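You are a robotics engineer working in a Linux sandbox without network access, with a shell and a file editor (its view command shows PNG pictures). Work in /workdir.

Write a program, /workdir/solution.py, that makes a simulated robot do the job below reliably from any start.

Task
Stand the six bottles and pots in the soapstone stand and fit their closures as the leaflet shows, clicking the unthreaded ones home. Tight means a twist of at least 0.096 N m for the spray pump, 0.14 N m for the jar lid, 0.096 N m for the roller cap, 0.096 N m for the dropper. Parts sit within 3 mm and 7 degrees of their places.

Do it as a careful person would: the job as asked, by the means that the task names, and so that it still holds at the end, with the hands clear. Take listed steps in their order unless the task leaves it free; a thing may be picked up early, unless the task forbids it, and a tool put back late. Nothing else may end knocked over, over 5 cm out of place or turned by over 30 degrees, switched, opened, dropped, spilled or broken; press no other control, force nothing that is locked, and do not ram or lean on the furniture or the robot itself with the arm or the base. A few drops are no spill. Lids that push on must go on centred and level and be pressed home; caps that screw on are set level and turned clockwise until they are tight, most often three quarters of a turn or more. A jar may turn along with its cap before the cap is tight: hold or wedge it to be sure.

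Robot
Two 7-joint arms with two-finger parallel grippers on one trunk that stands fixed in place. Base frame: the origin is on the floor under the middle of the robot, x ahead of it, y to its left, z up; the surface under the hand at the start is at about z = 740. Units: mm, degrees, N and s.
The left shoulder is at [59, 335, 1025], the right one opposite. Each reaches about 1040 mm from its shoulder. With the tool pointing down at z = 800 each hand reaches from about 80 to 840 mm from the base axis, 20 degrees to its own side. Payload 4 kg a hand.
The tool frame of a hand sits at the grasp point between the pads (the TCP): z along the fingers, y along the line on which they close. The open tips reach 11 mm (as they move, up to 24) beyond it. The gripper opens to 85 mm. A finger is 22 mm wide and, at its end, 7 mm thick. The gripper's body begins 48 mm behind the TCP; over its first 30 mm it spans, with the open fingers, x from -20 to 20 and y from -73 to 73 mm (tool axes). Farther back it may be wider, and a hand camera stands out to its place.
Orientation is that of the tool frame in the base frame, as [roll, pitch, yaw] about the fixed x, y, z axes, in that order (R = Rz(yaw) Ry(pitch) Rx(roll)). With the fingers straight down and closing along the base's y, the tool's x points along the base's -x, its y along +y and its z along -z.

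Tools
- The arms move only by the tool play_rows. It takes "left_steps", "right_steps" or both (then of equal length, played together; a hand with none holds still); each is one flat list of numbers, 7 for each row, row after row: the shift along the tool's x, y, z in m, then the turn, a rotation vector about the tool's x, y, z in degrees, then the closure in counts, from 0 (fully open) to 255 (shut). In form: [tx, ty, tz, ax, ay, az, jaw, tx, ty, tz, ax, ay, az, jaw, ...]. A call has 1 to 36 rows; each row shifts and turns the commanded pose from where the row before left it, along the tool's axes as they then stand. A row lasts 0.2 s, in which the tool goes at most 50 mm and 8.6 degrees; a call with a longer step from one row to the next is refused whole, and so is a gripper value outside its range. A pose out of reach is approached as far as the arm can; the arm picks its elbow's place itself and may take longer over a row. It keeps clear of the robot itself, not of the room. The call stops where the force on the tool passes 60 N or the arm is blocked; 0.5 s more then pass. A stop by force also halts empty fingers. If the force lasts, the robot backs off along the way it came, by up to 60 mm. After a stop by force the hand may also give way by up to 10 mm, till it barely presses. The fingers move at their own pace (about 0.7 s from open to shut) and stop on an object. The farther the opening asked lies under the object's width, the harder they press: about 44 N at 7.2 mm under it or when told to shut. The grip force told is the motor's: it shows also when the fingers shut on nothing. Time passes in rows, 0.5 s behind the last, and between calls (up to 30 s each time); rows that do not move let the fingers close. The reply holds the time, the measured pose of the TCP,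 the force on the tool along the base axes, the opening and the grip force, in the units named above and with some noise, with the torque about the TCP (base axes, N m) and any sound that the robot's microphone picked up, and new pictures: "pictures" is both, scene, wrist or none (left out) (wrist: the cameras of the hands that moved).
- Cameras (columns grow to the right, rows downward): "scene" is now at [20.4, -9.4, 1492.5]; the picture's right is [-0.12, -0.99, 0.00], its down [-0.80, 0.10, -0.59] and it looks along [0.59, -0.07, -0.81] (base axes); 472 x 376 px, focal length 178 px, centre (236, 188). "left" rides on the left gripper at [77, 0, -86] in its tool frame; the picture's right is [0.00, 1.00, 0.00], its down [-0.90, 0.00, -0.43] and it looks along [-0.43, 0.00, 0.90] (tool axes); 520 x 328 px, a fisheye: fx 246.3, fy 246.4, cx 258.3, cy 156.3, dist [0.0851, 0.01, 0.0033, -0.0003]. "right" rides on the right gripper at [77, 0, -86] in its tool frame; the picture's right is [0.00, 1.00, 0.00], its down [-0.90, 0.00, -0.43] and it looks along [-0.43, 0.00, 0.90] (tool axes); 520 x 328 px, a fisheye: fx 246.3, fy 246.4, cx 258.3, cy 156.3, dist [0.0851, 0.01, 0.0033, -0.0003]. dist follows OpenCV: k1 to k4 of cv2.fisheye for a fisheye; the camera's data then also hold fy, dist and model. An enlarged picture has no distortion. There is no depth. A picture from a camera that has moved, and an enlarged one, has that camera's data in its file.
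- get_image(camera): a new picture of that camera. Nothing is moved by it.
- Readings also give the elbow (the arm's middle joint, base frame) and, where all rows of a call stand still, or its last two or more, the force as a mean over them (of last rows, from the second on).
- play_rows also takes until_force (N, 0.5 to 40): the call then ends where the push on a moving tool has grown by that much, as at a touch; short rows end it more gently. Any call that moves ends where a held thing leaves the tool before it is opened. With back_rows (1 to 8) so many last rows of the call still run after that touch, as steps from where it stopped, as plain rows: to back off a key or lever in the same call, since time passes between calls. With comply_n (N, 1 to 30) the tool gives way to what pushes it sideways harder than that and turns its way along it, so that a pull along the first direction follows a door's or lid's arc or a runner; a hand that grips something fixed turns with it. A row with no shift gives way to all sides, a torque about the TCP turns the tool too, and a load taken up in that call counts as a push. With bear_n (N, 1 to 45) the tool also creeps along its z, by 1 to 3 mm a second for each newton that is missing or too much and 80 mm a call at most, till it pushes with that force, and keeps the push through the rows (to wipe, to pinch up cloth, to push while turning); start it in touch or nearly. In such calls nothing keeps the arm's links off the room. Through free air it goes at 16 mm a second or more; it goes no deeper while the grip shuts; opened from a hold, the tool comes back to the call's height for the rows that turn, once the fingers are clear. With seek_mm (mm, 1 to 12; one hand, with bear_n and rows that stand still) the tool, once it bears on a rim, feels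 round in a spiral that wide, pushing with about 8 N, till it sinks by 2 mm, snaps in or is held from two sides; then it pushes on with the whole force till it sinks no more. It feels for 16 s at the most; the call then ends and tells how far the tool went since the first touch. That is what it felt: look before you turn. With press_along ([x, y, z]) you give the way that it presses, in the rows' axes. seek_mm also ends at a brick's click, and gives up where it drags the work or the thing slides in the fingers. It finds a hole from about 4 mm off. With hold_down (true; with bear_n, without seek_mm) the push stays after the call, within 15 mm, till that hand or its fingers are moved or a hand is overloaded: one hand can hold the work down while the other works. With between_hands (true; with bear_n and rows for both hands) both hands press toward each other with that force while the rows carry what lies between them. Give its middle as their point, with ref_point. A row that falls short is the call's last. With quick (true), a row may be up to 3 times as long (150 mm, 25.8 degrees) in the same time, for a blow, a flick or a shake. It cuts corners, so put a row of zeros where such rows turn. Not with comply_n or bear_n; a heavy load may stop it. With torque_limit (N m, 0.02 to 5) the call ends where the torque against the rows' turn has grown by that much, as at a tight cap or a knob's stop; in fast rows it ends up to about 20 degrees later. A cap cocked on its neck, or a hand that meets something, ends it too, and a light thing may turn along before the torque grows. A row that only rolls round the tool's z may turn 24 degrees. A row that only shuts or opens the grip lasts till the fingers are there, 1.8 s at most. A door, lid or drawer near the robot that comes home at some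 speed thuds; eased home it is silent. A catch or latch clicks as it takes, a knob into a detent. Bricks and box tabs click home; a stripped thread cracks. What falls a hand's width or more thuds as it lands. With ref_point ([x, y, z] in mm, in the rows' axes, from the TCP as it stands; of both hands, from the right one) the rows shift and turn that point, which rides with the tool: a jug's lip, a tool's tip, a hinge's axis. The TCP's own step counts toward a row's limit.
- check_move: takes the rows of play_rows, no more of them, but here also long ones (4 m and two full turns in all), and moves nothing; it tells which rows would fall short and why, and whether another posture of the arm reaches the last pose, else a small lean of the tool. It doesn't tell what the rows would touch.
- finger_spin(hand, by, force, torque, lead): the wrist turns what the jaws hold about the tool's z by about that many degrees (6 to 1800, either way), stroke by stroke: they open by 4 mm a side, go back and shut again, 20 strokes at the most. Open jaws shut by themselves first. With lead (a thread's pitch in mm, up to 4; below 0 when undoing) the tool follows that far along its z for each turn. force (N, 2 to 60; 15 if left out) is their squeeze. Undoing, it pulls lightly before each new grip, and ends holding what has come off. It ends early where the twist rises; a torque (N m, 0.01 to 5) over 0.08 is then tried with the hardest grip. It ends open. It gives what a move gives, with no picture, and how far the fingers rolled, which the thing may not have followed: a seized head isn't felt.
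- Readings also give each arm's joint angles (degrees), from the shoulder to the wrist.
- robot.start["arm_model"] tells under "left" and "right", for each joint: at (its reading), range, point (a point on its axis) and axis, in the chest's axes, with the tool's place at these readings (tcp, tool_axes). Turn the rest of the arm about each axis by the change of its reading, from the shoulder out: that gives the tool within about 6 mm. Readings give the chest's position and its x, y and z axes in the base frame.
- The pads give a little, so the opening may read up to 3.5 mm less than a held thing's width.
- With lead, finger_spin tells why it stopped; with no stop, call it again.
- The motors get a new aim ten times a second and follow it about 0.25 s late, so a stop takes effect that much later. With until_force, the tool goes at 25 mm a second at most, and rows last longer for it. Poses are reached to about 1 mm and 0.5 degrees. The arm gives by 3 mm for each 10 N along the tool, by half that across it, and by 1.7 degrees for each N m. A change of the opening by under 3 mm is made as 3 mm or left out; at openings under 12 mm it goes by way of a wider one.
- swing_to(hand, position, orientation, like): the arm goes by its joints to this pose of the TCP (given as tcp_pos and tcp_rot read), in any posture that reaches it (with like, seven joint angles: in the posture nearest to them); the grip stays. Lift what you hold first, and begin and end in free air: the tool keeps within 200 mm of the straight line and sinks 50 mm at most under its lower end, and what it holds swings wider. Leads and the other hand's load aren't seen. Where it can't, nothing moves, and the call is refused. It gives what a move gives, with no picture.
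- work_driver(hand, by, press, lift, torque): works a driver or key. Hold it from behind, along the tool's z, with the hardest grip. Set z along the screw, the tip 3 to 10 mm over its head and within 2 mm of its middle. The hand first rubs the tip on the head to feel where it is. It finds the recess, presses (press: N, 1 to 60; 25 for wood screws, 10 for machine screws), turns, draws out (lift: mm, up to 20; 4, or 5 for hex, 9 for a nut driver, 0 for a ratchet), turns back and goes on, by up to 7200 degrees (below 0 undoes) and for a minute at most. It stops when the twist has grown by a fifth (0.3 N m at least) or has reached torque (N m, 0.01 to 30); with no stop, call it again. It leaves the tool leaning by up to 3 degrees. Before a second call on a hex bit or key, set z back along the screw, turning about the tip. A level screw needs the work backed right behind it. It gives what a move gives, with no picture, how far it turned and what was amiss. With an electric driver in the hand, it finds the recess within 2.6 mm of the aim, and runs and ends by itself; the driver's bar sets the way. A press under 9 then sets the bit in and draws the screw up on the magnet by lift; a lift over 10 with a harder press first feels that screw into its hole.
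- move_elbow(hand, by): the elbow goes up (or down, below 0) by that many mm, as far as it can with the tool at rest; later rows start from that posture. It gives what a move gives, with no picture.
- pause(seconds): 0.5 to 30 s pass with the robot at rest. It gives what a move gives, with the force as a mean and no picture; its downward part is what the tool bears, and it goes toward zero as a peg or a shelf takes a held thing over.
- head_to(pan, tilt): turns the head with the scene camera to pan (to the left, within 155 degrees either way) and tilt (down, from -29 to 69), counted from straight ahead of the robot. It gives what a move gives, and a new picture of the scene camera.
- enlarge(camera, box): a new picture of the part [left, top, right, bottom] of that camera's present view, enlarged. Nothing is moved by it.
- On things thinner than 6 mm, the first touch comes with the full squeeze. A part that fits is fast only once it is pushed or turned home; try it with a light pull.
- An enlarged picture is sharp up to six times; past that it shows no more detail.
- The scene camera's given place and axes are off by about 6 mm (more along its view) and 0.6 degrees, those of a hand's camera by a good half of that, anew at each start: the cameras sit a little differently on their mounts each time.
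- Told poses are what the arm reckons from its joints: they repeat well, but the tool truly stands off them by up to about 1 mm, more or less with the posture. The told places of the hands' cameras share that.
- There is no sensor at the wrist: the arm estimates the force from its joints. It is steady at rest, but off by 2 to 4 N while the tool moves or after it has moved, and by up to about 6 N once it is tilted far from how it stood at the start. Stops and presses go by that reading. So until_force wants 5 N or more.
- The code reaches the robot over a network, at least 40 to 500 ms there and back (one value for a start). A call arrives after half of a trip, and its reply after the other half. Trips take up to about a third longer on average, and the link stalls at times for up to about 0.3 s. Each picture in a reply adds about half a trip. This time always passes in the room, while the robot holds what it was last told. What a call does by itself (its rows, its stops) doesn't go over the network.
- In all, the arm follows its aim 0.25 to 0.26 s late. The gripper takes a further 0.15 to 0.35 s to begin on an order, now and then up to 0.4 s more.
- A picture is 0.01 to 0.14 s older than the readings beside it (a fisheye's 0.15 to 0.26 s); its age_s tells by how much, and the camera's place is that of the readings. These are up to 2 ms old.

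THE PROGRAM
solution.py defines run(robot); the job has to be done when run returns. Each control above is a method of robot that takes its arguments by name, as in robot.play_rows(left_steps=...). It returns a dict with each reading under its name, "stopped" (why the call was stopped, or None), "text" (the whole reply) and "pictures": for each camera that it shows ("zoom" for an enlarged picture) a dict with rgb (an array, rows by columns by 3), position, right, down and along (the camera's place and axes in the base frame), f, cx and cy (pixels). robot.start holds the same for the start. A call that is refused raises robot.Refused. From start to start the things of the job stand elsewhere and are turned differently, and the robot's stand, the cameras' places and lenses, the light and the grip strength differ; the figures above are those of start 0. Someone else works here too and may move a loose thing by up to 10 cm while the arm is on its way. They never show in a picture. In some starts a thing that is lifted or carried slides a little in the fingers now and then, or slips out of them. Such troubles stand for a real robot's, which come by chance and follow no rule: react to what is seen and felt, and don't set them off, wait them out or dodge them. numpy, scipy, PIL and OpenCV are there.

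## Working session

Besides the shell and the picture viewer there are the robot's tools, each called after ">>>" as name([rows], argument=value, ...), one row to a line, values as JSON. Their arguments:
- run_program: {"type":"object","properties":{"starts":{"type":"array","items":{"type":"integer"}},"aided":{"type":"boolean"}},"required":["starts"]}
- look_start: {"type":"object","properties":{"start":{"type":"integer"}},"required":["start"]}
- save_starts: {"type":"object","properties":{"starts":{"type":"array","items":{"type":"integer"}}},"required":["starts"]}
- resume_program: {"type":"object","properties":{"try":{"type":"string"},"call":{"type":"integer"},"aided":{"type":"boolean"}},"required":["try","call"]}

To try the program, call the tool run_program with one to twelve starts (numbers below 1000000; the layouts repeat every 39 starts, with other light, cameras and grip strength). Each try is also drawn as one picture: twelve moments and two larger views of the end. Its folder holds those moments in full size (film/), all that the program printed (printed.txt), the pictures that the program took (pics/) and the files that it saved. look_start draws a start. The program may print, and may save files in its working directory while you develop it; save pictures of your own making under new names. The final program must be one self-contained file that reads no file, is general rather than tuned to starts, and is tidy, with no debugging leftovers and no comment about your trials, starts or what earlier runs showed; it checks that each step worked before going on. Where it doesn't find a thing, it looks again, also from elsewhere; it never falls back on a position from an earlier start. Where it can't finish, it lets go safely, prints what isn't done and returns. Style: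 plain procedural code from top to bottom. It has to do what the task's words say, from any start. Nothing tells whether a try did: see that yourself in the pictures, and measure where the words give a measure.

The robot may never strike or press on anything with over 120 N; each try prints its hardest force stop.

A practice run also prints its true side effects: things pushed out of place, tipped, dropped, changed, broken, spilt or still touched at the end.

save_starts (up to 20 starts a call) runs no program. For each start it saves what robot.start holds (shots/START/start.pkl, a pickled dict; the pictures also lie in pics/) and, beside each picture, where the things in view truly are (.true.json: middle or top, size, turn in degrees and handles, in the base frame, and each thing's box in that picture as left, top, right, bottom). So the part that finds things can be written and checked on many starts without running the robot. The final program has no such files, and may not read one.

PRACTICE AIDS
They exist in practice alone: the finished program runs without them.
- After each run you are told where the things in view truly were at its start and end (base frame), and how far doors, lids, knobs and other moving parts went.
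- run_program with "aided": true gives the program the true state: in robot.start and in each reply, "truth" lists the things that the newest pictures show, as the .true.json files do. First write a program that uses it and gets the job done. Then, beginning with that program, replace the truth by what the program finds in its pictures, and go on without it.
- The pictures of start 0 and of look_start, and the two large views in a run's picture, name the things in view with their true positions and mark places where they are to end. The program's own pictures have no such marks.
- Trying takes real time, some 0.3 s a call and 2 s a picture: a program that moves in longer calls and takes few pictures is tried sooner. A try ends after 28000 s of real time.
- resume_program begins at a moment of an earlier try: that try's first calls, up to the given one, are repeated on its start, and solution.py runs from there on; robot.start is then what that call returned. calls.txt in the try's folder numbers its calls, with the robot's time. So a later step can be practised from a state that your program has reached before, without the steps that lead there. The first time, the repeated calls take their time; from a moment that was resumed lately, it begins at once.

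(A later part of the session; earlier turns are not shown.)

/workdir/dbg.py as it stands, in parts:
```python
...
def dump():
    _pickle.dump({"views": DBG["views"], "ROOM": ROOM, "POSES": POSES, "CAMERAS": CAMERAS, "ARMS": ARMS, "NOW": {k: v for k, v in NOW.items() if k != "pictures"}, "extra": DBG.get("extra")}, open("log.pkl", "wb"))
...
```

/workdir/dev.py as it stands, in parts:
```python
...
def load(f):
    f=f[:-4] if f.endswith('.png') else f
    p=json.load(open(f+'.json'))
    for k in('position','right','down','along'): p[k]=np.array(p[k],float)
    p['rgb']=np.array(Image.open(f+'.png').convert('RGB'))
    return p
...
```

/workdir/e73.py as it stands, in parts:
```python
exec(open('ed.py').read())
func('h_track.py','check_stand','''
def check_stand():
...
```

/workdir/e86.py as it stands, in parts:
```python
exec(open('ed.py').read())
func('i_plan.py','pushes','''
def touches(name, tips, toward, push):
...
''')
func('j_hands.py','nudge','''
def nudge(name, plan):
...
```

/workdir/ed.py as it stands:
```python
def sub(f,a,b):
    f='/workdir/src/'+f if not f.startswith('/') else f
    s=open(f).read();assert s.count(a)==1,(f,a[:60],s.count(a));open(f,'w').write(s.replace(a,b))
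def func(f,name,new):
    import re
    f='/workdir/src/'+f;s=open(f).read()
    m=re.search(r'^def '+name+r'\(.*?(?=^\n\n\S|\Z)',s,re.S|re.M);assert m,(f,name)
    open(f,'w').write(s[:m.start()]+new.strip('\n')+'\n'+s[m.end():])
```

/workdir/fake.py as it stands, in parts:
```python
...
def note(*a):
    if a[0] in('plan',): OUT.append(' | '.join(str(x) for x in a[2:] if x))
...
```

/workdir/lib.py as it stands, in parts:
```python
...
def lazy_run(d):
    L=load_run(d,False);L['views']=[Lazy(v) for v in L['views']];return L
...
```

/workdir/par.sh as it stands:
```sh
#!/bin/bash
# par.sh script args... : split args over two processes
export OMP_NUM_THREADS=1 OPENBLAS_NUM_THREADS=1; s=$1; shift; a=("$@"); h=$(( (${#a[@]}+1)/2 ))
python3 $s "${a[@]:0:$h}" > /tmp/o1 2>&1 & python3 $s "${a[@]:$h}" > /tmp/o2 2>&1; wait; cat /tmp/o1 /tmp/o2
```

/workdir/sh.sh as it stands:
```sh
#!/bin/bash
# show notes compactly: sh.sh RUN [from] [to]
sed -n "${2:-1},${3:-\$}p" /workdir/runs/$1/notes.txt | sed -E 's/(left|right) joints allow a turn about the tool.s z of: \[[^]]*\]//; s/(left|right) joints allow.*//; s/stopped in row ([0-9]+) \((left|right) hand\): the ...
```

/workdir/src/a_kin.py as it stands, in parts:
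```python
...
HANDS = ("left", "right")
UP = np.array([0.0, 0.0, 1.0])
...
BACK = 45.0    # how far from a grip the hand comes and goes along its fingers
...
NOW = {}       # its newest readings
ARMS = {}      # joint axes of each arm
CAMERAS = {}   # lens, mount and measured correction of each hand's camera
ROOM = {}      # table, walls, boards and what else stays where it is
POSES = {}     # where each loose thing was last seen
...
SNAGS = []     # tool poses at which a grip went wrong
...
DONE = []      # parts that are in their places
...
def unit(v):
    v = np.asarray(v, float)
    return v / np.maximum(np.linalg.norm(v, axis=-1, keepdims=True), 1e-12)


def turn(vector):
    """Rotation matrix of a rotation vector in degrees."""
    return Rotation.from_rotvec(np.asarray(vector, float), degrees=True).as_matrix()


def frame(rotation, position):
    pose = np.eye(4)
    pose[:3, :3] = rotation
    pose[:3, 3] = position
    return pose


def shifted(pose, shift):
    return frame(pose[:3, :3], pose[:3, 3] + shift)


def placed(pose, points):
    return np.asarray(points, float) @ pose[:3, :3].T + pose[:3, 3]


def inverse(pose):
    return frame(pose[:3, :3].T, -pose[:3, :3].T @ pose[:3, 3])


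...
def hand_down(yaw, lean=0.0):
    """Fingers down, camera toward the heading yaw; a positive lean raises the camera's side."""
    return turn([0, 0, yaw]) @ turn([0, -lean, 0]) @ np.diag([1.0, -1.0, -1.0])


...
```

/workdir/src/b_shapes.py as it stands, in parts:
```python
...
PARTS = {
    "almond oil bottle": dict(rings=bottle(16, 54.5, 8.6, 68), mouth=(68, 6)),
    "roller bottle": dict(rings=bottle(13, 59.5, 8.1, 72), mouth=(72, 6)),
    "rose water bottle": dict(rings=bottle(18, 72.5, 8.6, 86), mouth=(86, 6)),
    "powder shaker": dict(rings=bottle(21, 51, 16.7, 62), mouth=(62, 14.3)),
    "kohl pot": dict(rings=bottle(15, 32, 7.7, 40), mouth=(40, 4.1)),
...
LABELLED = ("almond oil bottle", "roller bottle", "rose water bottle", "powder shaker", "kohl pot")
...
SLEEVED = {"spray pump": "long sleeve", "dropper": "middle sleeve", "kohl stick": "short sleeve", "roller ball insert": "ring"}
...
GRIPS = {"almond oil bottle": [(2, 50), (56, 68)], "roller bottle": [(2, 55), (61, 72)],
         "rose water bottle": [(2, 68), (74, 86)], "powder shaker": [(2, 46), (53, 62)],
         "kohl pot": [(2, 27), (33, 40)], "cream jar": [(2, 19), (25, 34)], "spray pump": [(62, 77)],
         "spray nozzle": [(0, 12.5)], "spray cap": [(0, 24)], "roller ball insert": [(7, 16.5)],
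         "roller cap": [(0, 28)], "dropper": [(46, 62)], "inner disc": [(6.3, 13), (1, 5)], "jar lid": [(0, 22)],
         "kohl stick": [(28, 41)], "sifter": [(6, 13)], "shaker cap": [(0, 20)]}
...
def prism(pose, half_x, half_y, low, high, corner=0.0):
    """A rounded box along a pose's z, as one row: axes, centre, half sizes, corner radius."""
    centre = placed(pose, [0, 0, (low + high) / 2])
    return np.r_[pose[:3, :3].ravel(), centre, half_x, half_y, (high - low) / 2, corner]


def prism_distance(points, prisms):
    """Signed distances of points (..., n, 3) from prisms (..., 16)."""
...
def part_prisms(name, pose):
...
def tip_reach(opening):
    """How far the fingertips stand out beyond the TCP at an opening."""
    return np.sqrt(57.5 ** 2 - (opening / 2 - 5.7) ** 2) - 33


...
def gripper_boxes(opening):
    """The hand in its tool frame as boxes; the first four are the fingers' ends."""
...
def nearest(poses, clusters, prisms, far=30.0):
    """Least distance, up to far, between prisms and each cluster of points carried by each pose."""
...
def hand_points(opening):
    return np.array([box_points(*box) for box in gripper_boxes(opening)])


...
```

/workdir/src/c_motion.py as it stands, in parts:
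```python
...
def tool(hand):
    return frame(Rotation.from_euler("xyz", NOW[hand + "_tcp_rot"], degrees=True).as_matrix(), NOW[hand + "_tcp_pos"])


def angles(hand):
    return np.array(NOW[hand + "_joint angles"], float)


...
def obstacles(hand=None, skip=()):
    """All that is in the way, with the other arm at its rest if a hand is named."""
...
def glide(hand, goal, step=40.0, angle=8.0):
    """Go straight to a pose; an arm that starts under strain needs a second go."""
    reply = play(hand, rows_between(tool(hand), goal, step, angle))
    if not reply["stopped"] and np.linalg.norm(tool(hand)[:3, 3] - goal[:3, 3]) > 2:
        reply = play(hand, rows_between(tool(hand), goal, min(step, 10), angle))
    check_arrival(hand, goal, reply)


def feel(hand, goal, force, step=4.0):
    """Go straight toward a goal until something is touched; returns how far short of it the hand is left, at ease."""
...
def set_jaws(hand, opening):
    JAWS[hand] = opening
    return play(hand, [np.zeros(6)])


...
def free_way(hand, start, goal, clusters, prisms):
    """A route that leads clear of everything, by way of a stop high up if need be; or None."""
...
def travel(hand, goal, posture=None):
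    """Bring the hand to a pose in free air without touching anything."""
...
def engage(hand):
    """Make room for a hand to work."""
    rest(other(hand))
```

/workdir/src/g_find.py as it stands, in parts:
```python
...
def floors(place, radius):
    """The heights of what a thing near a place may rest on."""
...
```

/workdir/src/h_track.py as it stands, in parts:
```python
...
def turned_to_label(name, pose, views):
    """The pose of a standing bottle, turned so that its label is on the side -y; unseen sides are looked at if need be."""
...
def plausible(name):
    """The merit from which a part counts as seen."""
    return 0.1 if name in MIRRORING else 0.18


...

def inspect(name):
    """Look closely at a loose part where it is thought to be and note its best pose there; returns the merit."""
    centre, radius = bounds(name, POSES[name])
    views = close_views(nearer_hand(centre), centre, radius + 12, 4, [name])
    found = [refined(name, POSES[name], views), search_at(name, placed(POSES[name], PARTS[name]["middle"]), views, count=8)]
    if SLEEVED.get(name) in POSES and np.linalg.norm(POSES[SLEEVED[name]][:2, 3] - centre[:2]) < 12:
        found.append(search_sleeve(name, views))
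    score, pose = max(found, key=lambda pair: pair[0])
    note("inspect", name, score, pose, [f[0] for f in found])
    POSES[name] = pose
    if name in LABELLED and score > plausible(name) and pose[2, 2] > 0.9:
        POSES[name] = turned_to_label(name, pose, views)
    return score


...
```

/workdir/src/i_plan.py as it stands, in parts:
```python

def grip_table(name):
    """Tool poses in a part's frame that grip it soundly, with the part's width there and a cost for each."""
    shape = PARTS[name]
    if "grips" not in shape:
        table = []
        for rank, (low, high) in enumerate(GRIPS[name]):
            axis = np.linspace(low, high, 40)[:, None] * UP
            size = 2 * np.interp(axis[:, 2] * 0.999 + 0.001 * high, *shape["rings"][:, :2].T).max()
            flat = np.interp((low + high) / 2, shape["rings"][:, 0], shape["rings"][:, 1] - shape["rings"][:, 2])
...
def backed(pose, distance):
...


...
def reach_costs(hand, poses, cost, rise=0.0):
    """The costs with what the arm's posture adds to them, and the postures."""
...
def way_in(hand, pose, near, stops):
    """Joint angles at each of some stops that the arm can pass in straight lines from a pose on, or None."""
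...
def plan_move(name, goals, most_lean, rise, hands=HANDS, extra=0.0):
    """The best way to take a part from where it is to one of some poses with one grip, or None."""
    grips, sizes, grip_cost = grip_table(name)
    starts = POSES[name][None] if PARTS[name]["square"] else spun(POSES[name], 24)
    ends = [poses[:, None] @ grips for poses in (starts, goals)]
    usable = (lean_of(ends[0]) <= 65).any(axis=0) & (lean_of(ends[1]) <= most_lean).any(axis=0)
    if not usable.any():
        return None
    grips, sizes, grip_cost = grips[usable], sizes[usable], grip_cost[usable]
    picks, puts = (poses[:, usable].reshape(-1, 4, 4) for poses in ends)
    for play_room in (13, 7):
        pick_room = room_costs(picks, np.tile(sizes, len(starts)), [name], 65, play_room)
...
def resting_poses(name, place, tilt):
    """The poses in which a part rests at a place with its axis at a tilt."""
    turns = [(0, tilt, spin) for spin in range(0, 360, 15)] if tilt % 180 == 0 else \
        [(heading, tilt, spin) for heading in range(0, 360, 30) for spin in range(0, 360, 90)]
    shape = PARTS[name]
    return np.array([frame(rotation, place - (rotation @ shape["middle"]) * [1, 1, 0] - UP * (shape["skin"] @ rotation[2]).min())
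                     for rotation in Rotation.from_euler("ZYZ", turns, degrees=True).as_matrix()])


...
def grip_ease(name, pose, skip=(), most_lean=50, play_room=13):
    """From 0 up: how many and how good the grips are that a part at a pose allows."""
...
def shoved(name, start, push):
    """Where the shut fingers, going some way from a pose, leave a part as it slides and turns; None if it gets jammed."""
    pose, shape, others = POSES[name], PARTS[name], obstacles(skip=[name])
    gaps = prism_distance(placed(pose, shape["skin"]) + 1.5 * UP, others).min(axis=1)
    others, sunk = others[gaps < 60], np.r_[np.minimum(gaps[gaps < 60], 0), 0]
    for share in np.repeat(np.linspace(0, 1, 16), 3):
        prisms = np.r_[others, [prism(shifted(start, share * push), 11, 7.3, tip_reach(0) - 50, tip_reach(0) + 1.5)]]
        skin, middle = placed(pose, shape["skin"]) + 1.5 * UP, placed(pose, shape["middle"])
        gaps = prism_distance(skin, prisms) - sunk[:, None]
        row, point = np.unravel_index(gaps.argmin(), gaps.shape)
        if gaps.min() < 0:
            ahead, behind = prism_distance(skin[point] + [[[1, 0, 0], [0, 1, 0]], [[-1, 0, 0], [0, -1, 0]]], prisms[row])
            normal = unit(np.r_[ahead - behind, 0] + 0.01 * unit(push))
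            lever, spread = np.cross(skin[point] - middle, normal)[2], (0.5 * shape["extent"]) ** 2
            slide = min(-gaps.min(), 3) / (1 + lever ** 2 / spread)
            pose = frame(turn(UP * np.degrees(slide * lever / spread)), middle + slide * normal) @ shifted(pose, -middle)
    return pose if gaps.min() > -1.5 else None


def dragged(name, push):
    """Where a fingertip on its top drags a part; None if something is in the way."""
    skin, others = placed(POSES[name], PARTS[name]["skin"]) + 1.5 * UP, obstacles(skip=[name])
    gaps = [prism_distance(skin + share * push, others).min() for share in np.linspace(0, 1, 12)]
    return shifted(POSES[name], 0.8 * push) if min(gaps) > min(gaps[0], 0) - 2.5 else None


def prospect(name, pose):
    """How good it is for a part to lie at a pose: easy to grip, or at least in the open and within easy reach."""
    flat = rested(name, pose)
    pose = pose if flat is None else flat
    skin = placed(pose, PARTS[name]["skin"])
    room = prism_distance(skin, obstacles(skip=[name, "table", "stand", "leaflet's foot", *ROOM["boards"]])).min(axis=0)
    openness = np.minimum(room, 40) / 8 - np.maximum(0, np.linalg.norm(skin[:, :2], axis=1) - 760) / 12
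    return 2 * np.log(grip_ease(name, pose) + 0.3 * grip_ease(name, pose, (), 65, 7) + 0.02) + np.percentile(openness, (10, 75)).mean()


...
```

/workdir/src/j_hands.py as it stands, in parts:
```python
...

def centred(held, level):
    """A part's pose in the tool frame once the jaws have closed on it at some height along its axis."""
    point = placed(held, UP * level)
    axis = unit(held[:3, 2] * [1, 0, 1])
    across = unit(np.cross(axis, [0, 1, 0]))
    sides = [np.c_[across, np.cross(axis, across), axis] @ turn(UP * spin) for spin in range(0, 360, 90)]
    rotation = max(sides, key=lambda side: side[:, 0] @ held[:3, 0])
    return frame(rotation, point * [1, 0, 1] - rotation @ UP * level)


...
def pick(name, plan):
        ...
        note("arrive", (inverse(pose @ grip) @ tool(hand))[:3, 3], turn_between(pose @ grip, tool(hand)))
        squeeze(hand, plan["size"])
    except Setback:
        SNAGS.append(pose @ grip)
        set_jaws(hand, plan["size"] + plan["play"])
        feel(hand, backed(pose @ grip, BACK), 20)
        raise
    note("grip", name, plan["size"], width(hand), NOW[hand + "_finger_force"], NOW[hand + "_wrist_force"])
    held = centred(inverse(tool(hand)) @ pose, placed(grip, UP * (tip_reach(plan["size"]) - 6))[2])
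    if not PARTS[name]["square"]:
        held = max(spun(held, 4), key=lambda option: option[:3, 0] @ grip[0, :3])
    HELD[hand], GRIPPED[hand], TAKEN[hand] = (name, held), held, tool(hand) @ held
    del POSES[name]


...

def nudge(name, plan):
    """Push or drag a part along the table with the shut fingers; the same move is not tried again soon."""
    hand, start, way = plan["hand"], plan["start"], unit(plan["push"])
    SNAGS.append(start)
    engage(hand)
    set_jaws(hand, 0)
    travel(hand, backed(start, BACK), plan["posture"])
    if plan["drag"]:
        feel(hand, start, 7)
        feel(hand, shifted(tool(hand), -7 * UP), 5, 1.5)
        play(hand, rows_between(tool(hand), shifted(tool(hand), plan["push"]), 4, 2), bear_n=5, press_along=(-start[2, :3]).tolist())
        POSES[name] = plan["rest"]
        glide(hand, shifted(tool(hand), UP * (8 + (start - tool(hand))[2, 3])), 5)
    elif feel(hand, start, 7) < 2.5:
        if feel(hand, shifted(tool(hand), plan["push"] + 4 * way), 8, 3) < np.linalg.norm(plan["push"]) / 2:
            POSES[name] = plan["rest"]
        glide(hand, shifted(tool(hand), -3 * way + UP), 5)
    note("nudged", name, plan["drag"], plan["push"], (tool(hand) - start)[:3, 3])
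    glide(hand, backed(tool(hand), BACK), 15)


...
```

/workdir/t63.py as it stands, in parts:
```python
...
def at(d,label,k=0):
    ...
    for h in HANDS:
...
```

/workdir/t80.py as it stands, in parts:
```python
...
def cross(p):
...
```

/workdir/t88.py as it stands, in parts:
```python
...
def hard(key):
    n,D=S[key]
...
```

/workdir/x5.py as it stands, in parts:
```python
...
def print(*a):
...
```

```bash
cd /workdir && W=150 ./sh.sh 026_start43 | grep -E "rose" | grep -vE "PRINT|hold|grip |label" | head -24; W=150 ./sh.sh 026_start77 | grep -E "rose" | grep -vE "PRINT|plan rose water bottle None" | sed -n '40,$p' | head -30; sed -n 150,185p src/b_shapes.py; grep -h "nudged" runs/026*/notes.txt | grep -c False
```

```text
422 674s v148 inspect rose water bottle 0.58 <[772.8 204.3 758.8] t90.1> (0.58 0.58)
422 674s v148 plan rose water bottle l c2.5 w36 pl13 pick15 put15 tipz44
426 686s v149 last look rose water bottle -0.25 [0.16 -0.05 -0.01] [-0.04 -0. 0.01]
426 686s v149 SETBACK rose water bottle the rose water bottle is not where it was
451 729s v156 inspect rose water bottle -0.37 <[802.5 220.2 758. ] t90.0> (-0.38 -0.37)
466 752s v161 hunt rose water bottle <[799.3 151.5 758.6] t90.0> ()
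478 774s v165 inspect rose water bottle 0.57 <[799.7 151.2 758.6] t90.0> (0.57 0.57)
478 774s v165 plan rose water bottle None
478 774s v165 plan rose water bottle nudge l [-34. 25. 0.] lean 20
484 819s v165 nudged rose water bottle True [-33.98 24.69 0. ] [-33.59 24.87 8.71]
499 838s v169 inspect rose water bottle 0.53 <[799.3 150.4 758.7] t90.0> (-0.43 0.53)
499 838s v169 plan rose water bottle None
499 838s v169 plan rose water bottle nudge l [-34. 25. 0.] lean 20
505 884s v169 nudged rose water bottle True [-33.98 24.69 0. ] [-34.22 24.33 8.07]
520 902s v173 inspect rose water bottle -0.14 <[794.8 152.1 757.9] t79.4> (-0.41 -0.14)
535 930s v178 hunt rose water bottle <[797.8 151.2 758.6] t90.0> ()
547 945s v182 inspect rose water bottle 0.55 <[797.8 151.5 758.6] t90.0> (0.55 0.55)
547 945s v182 plan rose water bottle l c8.1 w36 pl13 pick28 put28 tipz4
551 957s v183 last look rose water bottle 0.43 [-0.05 -0.27 -0.04] [-0.08 -0.01 0. ]
580 1006s v189 inspect rose water bottle 0.54 <[420.2 88.7 758.9] t90.0> (0.54 0.54)
580 1006s v189 plan rose water bottle l c7.0 w36 pl13 pick40 put50 tipz32
587 1022s v190 last look rose water bottle 0.58 [0.37 0.28 -0.16] [0. -0.03 0. ]
615 1065s v196 inspect rose water bottle 0.62 <[387.5 69.2 740.3] t0.1> (0.62 0.62)
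621 1075s v198 plan rose water bottle l c1.2 w36 pl13 pick0 put0 tipz30 None
851 1377s v311 nudged rose water bottle True [0. 22. 0.] [-0.62 21.7 7.81]
866 1396s v315 inspect rose water bottle 0.40 <[870.1 197.3 761.9] t90.0> (-0.42 0.40)
866 1396s v315 plan rose water bottle nudge l [-34. 25. 0.] lean 35
872 1439s v315 nudged rose water bottle True [-33.98 24.69 0. ] [-33.48 24.63 9.02]
873 1440s v315 SETBACK rose water bottle there is no way to grip the rose water bottle
896 1471s v322 inspect rose water bottle 0.07 <[918.1 152.2 761.3] t90.3> (-0.25 0.07)
911 1491s v327 hunt rose water bottle <[867.4 200.6 761.2] t89.7> ()
925 1516s v331 inspect rose water bottle 0.38 <[868. 201.1 760.7] t89.8> (0.38 0.31)
925 1516s v331 plan rose water bottle nudge l [-34. 25. 0.] lean 35
931 1557s v331 nudged rose water bottle True [-33.98 24.69 0. ] [-32.57 24.08 7.3 ]
944 1569s v335 inspect rose water bottle 0.01 <[894.6 201.6 757.9] t90.0> (-0.29 0.01)
960 1587s v340 hunt rose water bottle <[868.8 201. 761.6] t89.6> ()
973 1606s v344 inspect rose water bottle 0.41 <[868.3 201.2 762.2] t90.1> (0.41 0.22)
973 1606s v344 plan rose water bottle nudge l [-34. 25. 0.] lean 35
979 1650s v344 nudged rose water bottle True [-33.98 24.69 0. ] [-34.08 25.15 7.75]
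992 1661s v348 inspect rose water bottle 0.51 <[857.9 208.8 759.7] t90.0> (-0.18 0.51)
992 1661s v348 plan rose water bottle nudge l [18. -13. 0.] lean 20
997 1700s v348 nudged rose water bottle False [17.8 -12.93 0. ] [17.8 -13.15 0.48]
1011 1715s v352 inspect rose water bottle 0.43 <[876.6 198.9 759.7] t89.9> (-0.29 0.43)
1011 1715s v352 plan rose water bottle nudge l [7. 21. 0.] lean 35
1017 1756s v352 nudged rose water bottle True [6.8 20.92 0. ] [7.71 20.24 8.34]
1030 1773s v356 inspect rose water bottle 0.46 <[876.5 198.5 759. ] t89.9> (-0.36 0.46)
1030 1773s v356 plan rose water bottle nudge l [7. 21. 0.] lean 35
1036 1814s v356 nudged rose water bottle True [6.8 20.92 0. ] [6.92 20.36 9.12]
1049 1832s v360 inspect rose water bottle 0.51 <[876.4 198.5 759. ] t89.9> (-0.34 0.51)
1049 1832s v360 plan rose water bottle nudge l [0. 22. 0.] lean 35
1055 1872s v360 nudged rose water bottle True [0. 22. 0.] [0.07 22.47 8.41]
1056 1873s v360 SETBACK rose water bottle there is no way to grip the rose water bottle
1419 2540s v439 spin 2.00 2 [0.2 0.15 6.98] the twist at the wrist rose to the torque asked for
1421 2554s v439 spin 2.00 2 [0.17 -0.13 5.88] the twist at the wrist rose to the torque asked for
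    """Add to a shape the surface points and normals that drawing and fitting it need."""
    rings = np.array(shape["rings"], float)
    points, outward, lengths = ring_points(rings)
    rise = np.diff(points, axis=0)
    sides = unit(outward * rise[..., 2:] - UP * (rise * outward).sum(axis=2, keepdims=True))
    cap = np.broadcast_to(UP, (1,) + outward.shape)
    shape.update(rings=rings, points=points, outward=outward, lengths=lengths, height=rings[-1, 0],
                 normals=np.concatenate([-cap, sides, cap]), radius=rings[:, 1].max(),
                 square=bool((rings[:, 1] > rings[:, 2]).any()))
    fine = np.arange(0.25, shape["height"], 0.5)
    shape["middle"] = UP * np.average(fine, weights=np.interp(fine, rings[:, 0], rings[:, 1]) ** 2)
    below, above = shape["normals"][:-1], shape["normals"][1:]
    shape["folds"] = np.degrees(np.arctan2(above[..., 2], (above * outward).sum(axis=2))
                                - np.arctan2(below[..., 2], (below * outward).sum(axis=2)))
    hull = cv2.convexHull(np.r_[rings[:, [1, 0]], rings[:, [1, 0]] * [-1, 1]].astype(np.float32))[:, 0]
    shape["rests"] = [float(np.degrees(np.arctan2(run[1], run[0]))) for at, run in zip(hull, np.roll(hull, -1, axis=0) - hull)
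                      if run[1] >= 0 and run @ run > 30 and 0.15 < (shape["middle"][1:] - at) @ run / (run @ run) < 0.9]
    shape["extent"] = np.linalg.norm(points - shape["middle"], axis=2).max()
    levels = np.linspace(0.03, 0.97, 14) * shape["height"]
    slices = np.stack([levels] + [np.interp(levels, rings[:, 0], rings[:, k]) for k in (1, 2)], axis=1)
    shape["skin"] = np.concatenate([points[:, ::4], ring_points(slices)[0][:, ::4]]).reshape(-1, 3)
    shape["core"] = np.array([prism(np.eye(4), half - 0.3, half - 0.3, a[0] + 0.2, b[0] - 0.2, corner - 0.3)
                              for a, b in zip(rings[:-1], rings[1:]) if b[0] - a[0] > 0.5
                              for half, corner in [min(a[1:], b[1:], key=lambda ring: ring[0])]])


def tip_reach(opening):
    """How far the fingertips stand out beyond the TCP at an opening."""
    return np.sqrt(57.5 ** 2 - (opening / 2 - 5.7) ** 2) - 33


def box_points(pose, half_x, half_y, low, high):
    steps = np.linspace(-1, 1, 6)
    grid = np.stack(np.meshgrid(steps, steps, steps), axis=-1).reshape(-1, 3)
    shell = grid[np.abs(grid).max(axis=1) == 1]
    return placed(pose, shell * [half_x, half_y, (high - low) / 2] + [0, 0, (low + high) / 2])
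11
```

```bash
cd /workdir && cat t88.py; cat ed.py; sed -n 185,244p src/b_shapes.py
```

```text
import sys
exec(open('t63.py').read().split("if sys.argv[0]=='t63.py'")[0])
S=pickle.load(open('hard.pkl','rb'))
def hard(key):
    n,D=S[key]
    for k,v in D.items():
        g=globals()[k];g.clear();g.extend(v) if k=='DONE' else g.update(v)
    note_leaflet(ROOM['leaflet'],2);HELD.clear();SNAGS.clear();JAWS.update(left=85,right=85)
    for h in HANDS:
        g=frame(hand_down(0,-10),REST[h]);put(h,g,postures(h,g[None],0)[0][0,0]);NOW[h+'_gripper_width']=85;note_berth(h)
    return n
if sys.argv[0]=='t88.py':
  rows=[]
  for key in sys.argv[1:]:
    n=hard(key);c=POSES[n][:3,3];ims=[]
    for step in range(4):
        t=time.time();p=plan_fitting(n);d=None if p else plan_detour(n);t1=time.time()-t;q=None if p or d else plan_nudge(n)
        print(key,p and describe(p),d and describe(d),q and (q['hand'],q['drag'],q['push'].round(),round(lean_of(q['start'])),round(prospect(n,POSES[n]),1),round(prospect(n,q['rest']),1)),round(t1),round(time.time()-t))
        im=plot(c,110,300);ims.append(im)
        if not q: break
        P=lambda p:(np.array([c[1]-p[...,1],c[0]-p[...,0]]).T*300/220+150).round().astype(np.int32)
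        f=placed(q['start'],np.array([[11,7.3,tip_reach(0)],[-11,7.3,tip_reach(0)],[-11,-7.3,tip_reach(0)],[11,-7.3,tip_reach(0)]]))
        cv2.polylines(im,[P(f),P(f+q['push'])],True,(0,0,0),1);SNAGS.append(q['start'])
        r=rested(n,q['rest']);POSES[n]=q['rest'] if r is None else r
    rows.append(np.hstack((ims+[ims[0]*0]*4)[:4]))
  Image.fromarray(np.vstack(rows)).save(f'/tmp/n_{sys.argv[1]}.png')
def sub(f,a,b):
    f='/workdir/src/'+f if not f.startswith('/') else f
    s=open(f).read();assert s.count(a)==1,(f,a[:60],s.count(a));open(f,'w').write(s.replace(a,b))
def func(f,name,new):
    import re
    f='/workdir/src/'+f;s=open(f).read()
    m=re.search(r'^def '+name+r'\(.*?(?=^\n\n\S|\Z)',s,re.S|re.M);assert m,(f,name)
    open(f,'w').write(s[:m.start()]+new.strip('\n')+'\n'+s[m.end():])
    return placed(pose, shell * [half_x, half_y, (high - low) / 2] + [0, 0, (low + high) / 2])


def link_box(start, end, half_x, half_y):
    """A finger link between two points (y, z) of the tool frame."""
    run = np.subtract(end, start)
    rotation = turn([np.degrees(np.arctan2(-run[0], run[1])), 0, 0])
    return frame(rotation, [0, *start]), half_x, half_y, -half_y, np.linalg.norm(run) + half_y


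def gripper_boxes(opening):
    """The hand in its tool frame as boxes; the first four are the fingers' ends."""
    tip, gap = tip_reach(opening), opening / 2
    swing = np.radians(43) * (1 - opening / 85.3)
    knuckle = np.array([30.6 + 31.8 * np.cos(swing - 0.13), -83.5 + 31.8 * np.sin(swing - 0.13)])
    boxes = []
    for half_x, near, far, low, high in ((11, 0, 7.3, -38, 0), (7, 7, 14, -38, -4), (12, 1, 20, -52, -37)):
        boxes += [(frame(np.eye(3), [0, side * (gap + (near + far) / 2), tip]), half_x, (far - near) / 2, low, high)
                  for side in (1, -1)]
    for side in (np.array([1, 1]), np.array([-1, 1])):
        boxes.append(link_box(knuckle * side, [gap + 25.5, tip - 51] * side, 15, 7))
        boxes.append(link_box([13.2, -77.5] * side, [gap + 7.5, tip - 44.5] * side, 19.5, 6.5))
        boxes.append((frame(np.eye(3), [0, 22 * side[0], 0]), 16, 22, -98, -47))
    for yaw in (0, 45, 90, 135):
        boxes.append((frame(turn([0, 0, yaw]), [0, 0, 0]), 37, 15, -150, -97))
    boxes.append((frame(np.eye(3), [-44, 0, 0]), 12, 17, -122, -78))
    boxes.append((frame(turn([0, -25.4, 0]), [81, 0, -99]), 14, 14, -14, 14))
    boxes.append((frame(np.eye(3), [52, 0, 0]), 18, 6, -128, -100))
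    boxes += [(frame(np.eye(3), [57, y, 0]), 23, 24, -164, -136) for y in (-23, 23)]
    return boxes


def nearest(poses, clusters, prisms, far=30.0):
    """Least distance, up to far, between prisms and each cluster of points carried by each pose."""
    gaps = np.full((len(poses), len(clusters)), far)
    centres = clusters.mean(axis=1)
    radii = np.linalg.norm(clusters - centres[:, None], axis=2).max(axis=1)
    reach = (np.linalg.norm(centres, axis=1) + radii).max()
    prisms = prisms[prism_distance(poses[:, :3, 3], prisms).min(axis=1) < reach + far]
    if len(prisms):
        middles = (centres @ poses[:, :3, :3].transpose(0, 2, 1) + poses[:, None, :3, 3]).reshape(-1, 3)
        rough = prism_distance(middles, prisms).reshape(len(prisms), len(poses), -1) - radii
        which, pose, cluster = np.nonzero(rough < far)
        for at in range(0, len(which), 2000):
            w, p, c = which[at:at + 2000], pose[at:at + 2000], cluster[at:at + 2000]
            points = clusters[c] @ poses[p, :3, :3].transpose(0, 2, 1) + poses[p, None, :3, 3]
            np.minimum.at(gaps, (p, c), prism_distance(points, prisms[w]).min(axis=1))
    return gaps


def hand_points(opening):
    return np.array([box_points(*box) for box in gripper_boxes(opening)])


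def arm_balls(hand, joints):
    """Centres of a chain of balls that fills the arm from the shoulder to the gripper."""
    points = forward(hand, np.asarray(joints, float))[0]
    corners = points[:, [1, 3, 5, 6]]
    return np.concatenate([corners[:, i, None] + np.linspace(0, 1, count)[:, None] *
                           (corners[:, i + 1] - corners[:, i])[:, None] for i, count in enumerate((9, 9, 6))], axis=1)
```

```bash
cd /workdir && cat > e87.py <<'E'
exec(open('ed.py').read())
func('i_plan.py','grip_table','''
def roll_of(name, pose):
    """45 degrees for a square part that lies on one of its corners, else 0."""
    return 45 if PARTS[name]["square"] and np.abs(pose[2, :2]).min() > 0.42 else 0


def grip_table(name, roll):
    """Tool poses in a part's frame that grip it soundly, with the part's width there and a cost for each.

    A square part is gripped by its flats, or by its corners if it is rolled onto one."""
    shape, rolled = PARTS[name], frame(turn(UP * roll), [0, 0, 0])
    if ("grips", roll) not in shape:
        table = []
        for rank, (low, high) in enumerate(GRIPS[name]):
            axis = np.linspace(low, high, 40)[:, None] * UP
            size = 2 * np.interp(axis[:, 2] * 0.999 + 0.001 * high, *shape["rings"][:, :2].T).max()
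            flat = np.interp((low + high) / 2, shape["rings"][:, 0], shape["rings"][:, 1] - shape["rings"][:, 2])
            size, flat = (size + 0.75 * flat, 0) if roll else (size, flat)
            depths = sorted({4.3 - 0.6 * flat, 4.3, 5.5, 8, 11, 15})
            tip, hand = tip_reach(size), np.array([prism(*box) for box in gripper_boxes(size + 1)])
            for tilt in (0, 180, *[side * tilt for tilt in (10, 20, 30, 40, 50, 60, 75, 90, 105, 118, 132, 150) for side in (1, -1)]):
                rotation = turn([0, tilt, 0]) @ np.diag([1.0, -1, -1])
                ends = np.array([[11, 0, tip], [-11, 0, tip]]) @ rotation.T
                span = (low - 11 * (tilt % 180 > 0), high - 4) if abs(tilt) <= 90 else (low + 4, high + 11)
                levels = np.linspace(*span, int(np.clip((span[1] - span[0]) / 2, 2, 10)))
                for level, beyond in itertools.product(levels, depths if tilt % 180 else (11,)):
                    side, short = -1 if tilt >= 0 else 1, max(0, 4.3 - beyond)
                    foot = ends[:, 2].min() if abs(tilt) <= 90 else ends[:, 2].max()
                    pose = frame(rotation, [side * (beyond - (side * ends[:, 0]).max()), 0, level - foot])
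                    x, _, z = placed(inverse(pose), axis - [side * short, 0, 0]).T
                    margin = np.minimum(np.minimum(11 - np.abs(x), tip - z), z - tip + 36)
                    hold = np.clip(margin / 2.5, 0, 1).mean() * (high - low)
                    if hold < min(4, 0.4 * (high - low)):
                        continue
                    gaps = prism_distance(placed(inverse(rolled @ pose), shape["skin"]), hand).min(axis=1)
                    if gaps[:6].min() > 0 and gaps[6:].min() > 1.5:
                        lever = np.linalg.norm(axis[margin > 0].mean(axis=0) - shape["middle"])
                        cost = 4 * max(0, 1 - hold / 16) + max(0, 7 - margin.max()) / 3 + lever / 40 + short / 2 + 1.5 * rank
                        table.append((rolled @ pose, size, cost))
        spins = [frame(turn(UP * spin), [0, 0, 0]) for spin in (range(0, 360, 90) if shape["square"] else [0])]
        shape["grips", roll] = [np.array(column) for column in zip(*[(spin @ pose, size, cost)
                                                                     for pose, size, cost in table for spin in spins])]
    return shape["grips", roll]
''')
sub('i_plan.py','''    grips, sizes, grip_cost = grip_table(name)
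    starts = POSES[name][None]''','''    grips, sizes, grip_cost = grip_table(name, roll_of(name, POSES[name]))
    starts = POSES[name][None]''')
sub('i_plan.py','''    grips, sizes, grip_cost = grip_table(name)
    starts = pose[None]''','''    grips, sizes, grip_cost = grip_table(name, roll_of(name, pose))
    starts = pose[None]''')
sub('i_plan.py','for heading in range(0, 360, 30) for spin in range(0, 360, 90)]','for heading in range(0, 360, 30) for spin in range(roll_of(name, POSES[name]), 360, 90)]')
sub('j_hands.py','@ turn(UP * spin) for spin in range(0, 360, 90)]\n    rotation = max(sides','@ turn(UP * spin) for spin in range(roll, 360, 90)]\n    rotation = max(sides')
sub('j_hands.py','def centred(held, level):','def centred(held, level, roll):')
sub('j_hands.py','UP * (tip_reach(plan["size"]) - 6))[2])','UP * (tip_reach(plan["size"]) - 6))[2], roll_of(name, start))')
func('i_plan.py','touches','''
def touches(name, tips, push):
    """Tool poses in which the shut fingers, coming toward some points along a push, are about to touch a part
    and are free to go on by that push; and a cost for each."""
    fingers, others, own = hand_points(0), obstacles(skip=[name]), np.array(part_prisms(name, POSES[name]))
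    heading, way, poses, costs = np.degrees(np.arctan2(push[1], push[0])), unit(push), [], []
    for yaw, lean, tip in itertools.product(range(0, 360, 90), (0, 20, -20, 35, -35), tips):
        pose = backed(frame(hand_down(heading + yaw, lean), tip + UP * 11 * abs(np.sin(np.radians(lean)))), tip_reach(0))
        skin = placed(inverse(pose), placed(POSES[name], PARTS[name]["skin"]))
        backs = np.arange(90, -40, -1.5)
        ends = np.array([prism(*box) for box in gripper_boxes(0)[:4]])
        touching = prism_distance((skin + backs[:, None, None] * (way @ pose[:3, :3])).reshape(-1, 3), ends)
        touching = touching.min(axis=0).reshape(len(backs), -1).min(axis=1) < 3
        start = shifted(pose, -way * backs[touching.argmax() - 1])
        path = np.array([shifted(start, 4 * way + share * push) for share in np.linspace(0, 1, 8)]
                        + [backed(start, back) for back in (0, 20, BACK)])
        if touching.any() and nearest(path[-3:], fingers, own, 4).min() > 2:
            gaps = nearest(path, fingers, others, 8)
            if gaps.min() > 1.5:
                poses.append(start)
                costs.append(abs(lean) / 12 + (tip - tips[-1])[2] / 5 - gaps[:, 4:].min() / 4)
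    return np.array(poses).reshape(-1, 4, 4), np.array(costs)
''')
sub('i_plan.py','''            normal = unit(np.r_[ahead - behind, 0] + 0.01 * unit(push))
''','''            normal = unit(np.r_[ahead - behind, 0] + 0.01 * unit(push))
            if row < len(others) and gaps.min() < -0.5 and normal @ unit(push) < -0.3:
                return None
''')
s=open('src/i_plan.py').read();a=s.index('def dragged');b=s.index('def prospect');open('src/i_plan.py','w').write(s[:a]+s[b:])
sub('i_plan.py','openness = np.minimum(room, 40) / 8 -','openness = np.sqrt(np.clip(room, 0, 80)) -')
func('i_plan.py','plan_nudge','''
def nudges(name):
    """The pushes with the shut fingers that a part allows, the most promising first."""
    skin, middle = (placed(POSES[name], PARTS[name][points]) for points in ("skin", "middle"))
    bottom, top = np.percentile(skin[:, 2], (0, 100))
    tips = np.array([[*middle[:2], level + 2.5] for level in floors(middle, 60) if bottom - 3 < level < top - 6]).reshape(-1, 3)
    options = []
    for heading, length in itertools.product(range(0, 360, 18), (22, 45)):
        way = turn(UP * heading)[:, 0]
        right, left = np.percentile((skin - middle) @ np.cross(UP, way), (0, 100))
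        for aside in (0, right + 3, left - 3):
            poses, cost = touches(name, tips + aside * np.cross(UP, way), way * length)
            for snag in SNAGS:
                cost = cost + 8 * (np.linalg.norm(poses[:, :3, 3] - snag[:3, 3], axis=1) < 10)
            choices = [(price[k], hand, poses[k], joints[k]) for hand in HANDS for price, joints in [reach_costs(hand, poses, cost)]
                       for k in np.nonzero(np.isfinite(price))[0]]
            for price, hand, pose, near in sorted(choices, key=lambda choice: choice[0])[:1]:
                rest = shoved(name, pose, way * (length + 4))
                if rest is not None and np.linalg.norm(placed(rest, PARTS[name]["skin"]) - skin, axis=1).max() > 8:
                    options.append({"cost": price / 2 + (aside != 0) + length / 20, "worth": prospect(name, rest), "hand": hand,
                                    "start": pose, "posture": near, "push": way * length, "rest": rest})
    return sorted(options, key=lambda option: option["cost"] - option["worth"])


def plan_nudge(name):
    """A push that brings a part to where it is easier to grip, at once or after another push; or None."""
    here, plans = POSES[name], []
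    for plan in nudges(name)[:40]:
        hand, pose = plan["hand"], plan["start"]
        if any(np.linalg.norm(placed(plan["rest"] - chosen["rest"], PARTS[name]["skin"]), axis=1).max() < 15 for chosen in plans):
            continue
        stops = way_in(hand, pose, plan["posture"], [shifted(pose, plan["push"]), pose, backed(pose, BACK)])
        if stops and free_way(hand, (tool(hand), angles(hand)), stops[-1], hand_points(0), obstacles(hand)):
            plans.append(dict(plan, posture=stops[-1][1]))
            if grip_ease(name, plan["rest"]) > 0.5 or len(plans) == 4:
                break
    for plan in plans if len(plans) > 1 else ():
        POSES[name] = plan["rest"]
        plan["worth"] = max([plan["worth"]] + [then["worth"] - then["cost"] - 2 for then in nudges(name)[:1]])
        POSES[name] = here
    return min(plans, key=lambda plan: plan["cost"] - plan["worth"], default=None)
''')
func('j_hands.py','nudge','''
def nudge(name, plan):
    """Push a part along the table with the shut fingers; the same push is not tried again soon."""
    hand, start, way = plan["hand"], plan["start"], unit(plan["push"])
    SNAGS.append(start)
    engage(hand)
    set_jaws(hand, 0)
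    travel(hand, backed(start, BACK), plan["posture"])
    if feel(hand, start, 7) < 2.5:
        if feel(hand, shifted(tool(hand), plan["push"] + 4 * way), 8, 3) < np.linalg.norm(plan["push"]) / 2:
            POSES[name] = plan["rest"]
        glide(hand, shifted(tool(hand), -3 * way + UP), 5)
    note("nudged", name, plan["push"], (tool(hand) - start)[:3, 3])
    glide(hand, backed(tool(hand), BACK), 15)
''')
sub('h_track.py','''def inspect(name):''','''def grounded(name, pose):
    """A part's pose put right in height, if it is all but on the ground."""
    ground = np.array([ROOM["fixtures"][key] for key in ("table", *ROOM["boards"])] + part_prisms("stand", POSES["stand"]))
    gap = prism_distance(placed(pose, PARTS[name]["skin"]), ground).min()
    lying = -4 < gap < (0 if name in SLEEVED and pose[2, 2] > 0.9 else 3)
    return shifted(pose, UP * (np.clip(gap, -0.7, 0.7) - gap)) if lying else pose


def inspect(name):''')
sub('h_track.py','''    POSES[name] = pose
    if name in LABELLED and score > plausible(name) and pose[2, 2] > 0.9:
        POSES[name] = turned_to_label(name, pose, views)''','''    POSES[name] = grounded(name, pose)
    if name in LABELLED and score > plausible(name) and pose[2, 2] > 0.9:
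        POSES[name] = turned_to_label(name, POSES[name], views)''')
E
python3 e87.py; sed -i 's/grip_table(name)/grip_table(name,roll_of(name,POSES[name]))/' fake.py t63.py; sed -i "s/q\['drag'\],//" t88.py
cat > t93.py <<'E'
exec(open('t63.py').read().split("if sys.argv[0]=='t63.py'")[0])
S=pickle.load(open('hard.pkl','rb'));print(list(S));import copy
def add(key,run,label,n,k):
    V=lazy_run(run)['views'];at(run,label,0);POSES[n]=grounded(n,V[k]['poses'][n]);print(key,POSES[n][:3,3],POSES[n][2,:3])
    S[key]=(n,copy.deepcopy(dict(ROOM=ROOM,POSES=POSES,CAMERAS=CAMERAS,ARMS=ARMS,DONE=DONE,NOW=NOW)))
n='rose water bottle'
add('r77a','026_start77','begin '+n,n,86);add('r77b','026_start77','begin '+n,n,311);add('r77c','026_start77','begin '+n,n,360);add('r43','026_start43','begin '+n,n,162)
add('p63','026_start63','begin spray pump','spray pump',148);add('k63','026_start63','begin kohl stick','kohl stick',367)
pickle.dump(S,open('hard.pkl','wb'))
E
python3 t93.py
```

```text
['ins26', 'ins29', 'ins37', 'kohl31a', 'kohl31b', 'rose38a', 'rose38b']
r77a [835.63 172.31 764.18] [-0.62  0.79 -0.01]
r77b [869.   213.87 760.43] [-0.97 -0.24  0.01]
r77c [876.4 216.1 758.7] [-1. -0.  0.]
r43 [799.34 151.45 758.59] [-1.  0.  0.]
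p63 [641.76 344.79 763.11] [-1. -0.  0.]
k63 [ 592.19 -289.66  758.79] [ 1.    0.   -0.06]
```

```bash
cd /workdir && cat >> t93.py <<'E'
add('r77b','026_start77','begin '+n,n,341);S['r77c'][1]['POSES'][n][1,3]=198.5
pickle.dump(S,open('hard.pkl','wb'))
E
python3 t93.py | tail -1; timeout 570 ./par.sh t88.py r77a k63 p63 r77b r77c r43 | cut -c1-200
```

```text
r77b [868.85 201.02 759.92] [-0.99 -0.15  0.01]
r77a None None ('left', array([21., -7.,  0.]), 20, np.float64(-13.6), np.float64(-13.9)) 1 31
r77a None None None 1 1
k63 r c13 w14 pl13 53>40 z31 None None 1 1
p63 None None ('left', array([-26., -36.,   0.]), 0, np.float64(-3.1), np.float64(12.5)) 1 35
p63 None l c5 w26 pl13 15>15 z68 None 4 4
r77b None None ('left', array([ 13., -18.,   0.]), 35, np.float64(-1.0), np.float64(-1.9)) 49 68
r77b None None None 74 89
r77c None None None 72 88
r43 None None ('left', array([-26., -36.,   0.]), 35, np.float64(-8.3), np.float64(6.6)) 0 21
r43 None l c4 w36 pl13 15>15 z12 None 6 6
```

```bash
cd /workdir && cat > t93.py <<'E'
exec(open('t88.py').read().split("if sys.argv[0]=='t88.py'")[0])
for key in ('r77c','r77a'):
  name=n=hard(key);print(key,POSES[n][:3,2:].T,floors(placed(POSES[n],PARTS[n]['middle']),60))
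  skin, middle = (placed(POSES[name], PARTS[name][points]) for points in ("skin", "middle"))
  tips=np.array([[*middle[:2],742.5]])
  for heading in range(0,360,18):
    way = turn(UP * heading)[:, 0];right, left = np.percentile((skin - middle) @ np.cross(UP, way), (0, 100));out=[]
    for aside in (0, right + 3, left - 3):
        poses, cost = touches(name, tips + aside * np.cross(UP, way), way * 22)
        c=reach_costs('left',poses,cost)[0];out.append((len(poses),int(np.isfinite(c).sum()), None if not np.isfinite(c).any() else shoved(name,poses[c.argmin()],way*26) is not None))
    print(heading,out)
print({k:v[9:15].round() for k,v in ROOM['fixtures'].items() if 'towel' not in str(k)})
E
python3 t93.py | tr -d ' ' | paste -sd' ' | cut -c1-3000
```

```text
r77c[[0.8-0.610.] [876.4198.5758.7]][740.0] 0[(0,0,None),(0,0,None),(0,0,None)] 18[(0,0,None),(0,0,None),(0,0,None)] 36[(0,0,None),(0,0,None),(0,0,None)] 54[(0,0,None),(0,0,None),(0,0,None)] 72[(0,0,None),(0,0,None),(0,0,None)] 90[(0,0,None),(0,0,None),(0,0,None)] 108[(0,0,None),(0,0,None),(0,0,None)] 126[(0,0,None),(0,0,None),(0,0,None)] 144[(0,0,None),(0,0,None),(0,0,None)] 162[(0,0,None),(0,0,None),(0,0,None)] 180[(0,0,None),(4,0,None),(0,0,None)] 198[(0,0,None),(3,0,None),(0,0,None)] 216[(3,0,None),(4,0,None),(0,0,None)] 234[(0,0,None),(4,2,False),(0,0,None)] 252[(0,0,None),(0,0,None),(0,0,None)] 270[(0,0,None),(0,0,None),(0,0,None)] 288[(0,0,None),(0,0,None),(2,0,None)] 306[(2,0,None),(0,0,None),(0,0,None)] 324[(1,0,None),(0,0,None),(4,2,False)] 342[(3,0,None),(0,0,None),(0,0,None)] r77a[[0.96-0.3-0.01] [835.63172.31764.18]][np.float64(750.0437272702815),np.float64(745.0218636351408),740.0] 0[(0,0,None),(0,0,None),(0,0,None)] 18[(0,0,None),(0,0,None),(0,0,None)] 36[(0,0,None),(0,0,None),(0,0,None)] 54[(0,0,None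),(0,0,None),(0,0,None)] 72[(0,0,None),(0,0,None),(0,0,None)] 90[(0,0,None),(0,0,None),(0,0,None)] 108[(0,0,None),(0,0,None),(0,0,None)] 126[(0,0,None),(0,0,None),(0,0,None)] 144[(0,0,None),(0,0,None),(0,0,None)] 162[(0,0,None),(0,0,None),(0,0,None)] 180[(2,0,None),(2,0,None),(0,0,None)] 198[(0,0,None),(2,0,None),(0,0,None)] 216[(0,0,None),(1,0,None),(0,0,None)] 234[(0,0,None),(1,0,None),(0,0,None)] 252[(1,0,None),(3,0,None),(0,0,None)] 270[(0,0,None),(0,0,None),(0,0,None)] 288[(0,0,None),(0,0,None),(0,0,None)] 306[(1,0,None),(0,0,None),(0,0,None)] 324[(0,0,None),(0,0,None),(1,0,None)] 342[(0,0,None),(0,0,None),(0,0,None)] {'trunk':array([-55.,0.,800.,145.,200.,800.]),'table':array([858.,-130.,690.,642.,1146.,50.]),'shelf':array([750.,0.,2015.,1250.,2000.,485.]),'backwall':array([1256.,3.,1250.,255.,2000.,1250.]),'leftwall':array([761.,764.,1250.,1250.,255.,1250.]),'windowsill':array([1223.,3.,1110.,288.,2000.,50.]),'leaflet':array([873.,-64.,875.,10.,212.,170.]),"leaflet'sfoot":array([936.,-64.,727.,102.,212.,17.]),"leaflet'sprop":array([924.,-64.,864.,62.,132.,170.]),0:array([662.,237.,745.,150.,140.,5.]),1:array([663.,-363.,745.,150.,140.,5.])}
```

```bash
cd /workdir && cat > t93.py <<'E'
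exec(open('t88.py').read().split("if sys.argv[0]=='t88.py'")[0])
for key,heading in (('r77c',54),('r77a',72)):
  name=n=hard(key)
  skin, middle = (placed(POSES[name], PARTS[name][points]) for points in ("skin", "middle"))
  way = turn(UP * heading)[:, 0];right, left = np.percentile((skin - middle) @ np.cross(UP, way), (0, 100))
  tip=np.array([*middle[:2],742.5])+(left-3)*np.cross(UP,way);push=way*22
  fingers, own = hand_points(0), np.array(part_prisms(name, POSES[name]))
  O={k:[v] for k,v in ROOM['fixtures'].items()};O.update({k:part_prisms(k,p) for k,p in POSES.items() if k!=n})
  for yaw, lean in itertools.product((90,270), (20, -20, 35, -35)):
        pose = backed(frame(hand_down(heading + yaw, lean), tip + UP * 11 * abs(np.sin(np.radians(lean)))), tip_reach(0))
        sk = placed(inverse(pose), skin);backs = np.arange(90, -40, -1.5)
        ends = np.array([prism(*box) for box in gripper_boxes(0)[:4]])
        touching = prism_distance((sk + backs[:, None, None] * (way @ pose[:3, :3])).reshape(-1, 3), ends).min(axis=0).reshape(len(backs), -1).min(axis=1) < 3
        start = shifted(pose, -way * backs[touching.argmax() - 1])
        path = np.array([shifted(start, 4 * way + share * push) for share in np.linspace(0, 1, 8)]+ [backed(start, back) for back in (0, 20, BACK)])
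        print(yaw,lean,start[:3,2],start[:3,3].round(),'own',nearest(path[-3:], fingers, own, 4).min().round(1),{k:(g.min().round(1),g.min(0).argmin()) for k,r in O.items() for g in [nearest(path,fingers,np.array(r),8)] if g.min()<1.6})
E
python3 t93.py | sed 's/np.float64//g; s/np.int64//g'| cut -c1-220
```

```text
90 20 [-0.28  0.2  -0.94] [864. 163. 769.] own 1 {'leaflet': ((-9), (5))}
90 -20 [ 0.28 -0.2  -0.94] [851. 173. 769.] own 3 {'leaflet': ((-2), (16)), 'long sleeve': ((-5), (17))}
90 35 [-0.46  0.34 -0.82] [869. 160. 769.] own -2 {'leaflet': ((-9), (9)), "leaflet's prop": ((-10), (13))}
90 -35 [ 0.46 -0.34 -0.82] [847. 177. 769.] own 3 {'long sleeve': ((-8), (17))}
270 20 [ 0.28 -0.2  -0.94] [851. 173. 769.] own 3 {'leaflet': ((-9), (17))}
270 -20 [-0.28  0.2  -0.94] [864. 163. 769.] own 1 {'back wall': ((-12), (19)), 'leaflet': ((-9), (4)), "leaflet's prop": ((-28), (20))}
270 35 [ 0.46 -0.34 -0.82] [847. 177. 769.] own 3 {'long sleeve': ((0), (16))}
270 -35 [-0.46  0.34 -0.82] [869. 160. 769.] own -2 {'back wall': ((-45), (19)), 'leaflet': ((-9), (6)), "leaflet's prop": ((-33), (20))}
90 20 [-0.33  0.11 -0.94] [834. 132. 769.] own 1 {'leaflet': ((-9), (0)), "leaflet's foot": ((-1), (0)), "leaflet's prop": ((-5), (9))}
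90 -20 [ 0.33 -0.11 -0.94] [818. 137. 769.] own 2 {'leaflet': ((-3), (0)), 0: ((0), (1))}
90 35 [-0.55  0.18 -0.82] [840. 131. 769.] own -2 {'leaflet': ((-9), (0)), "leaflet's foot": ((-1), (0)), "leaflet's prop": ((-24), (9))}
90 -35 [ 0.55 -0.18 -0.82] [813. 139. 769.] own 2 {'leaflet': ((-2), (0)), 0: ((0), (1))}
270 20 [ 0.33 -0.11 -0.94] [818. 137. 769.] own 2 {'leaflet': ((-9), (17)), 0: ((0), (0))}
270 -20 [-0.33  0.11 -0.94] [834. 132. 769.] own 1 {'leaflet': ((-9), (0)), "leaflet's foot": ((-1), (0)), "leaflet's prop": ((-25), (20))}
270 35 [ 0.55 -0.18 -0.82] [813. 139. 769.] own 2 {'leaflet': ((-2), (1)), 0: ((0), (0))}
270 -35 [-0.55  0.18 -0.82] [840. 131. 769.] own -2 {'back wall': ((-29), (19)), 'leaflet': ((-9), (0)), "leaflet's foot": ((-1), (0)), "leaflet's prop": ((-28), (20))}
```

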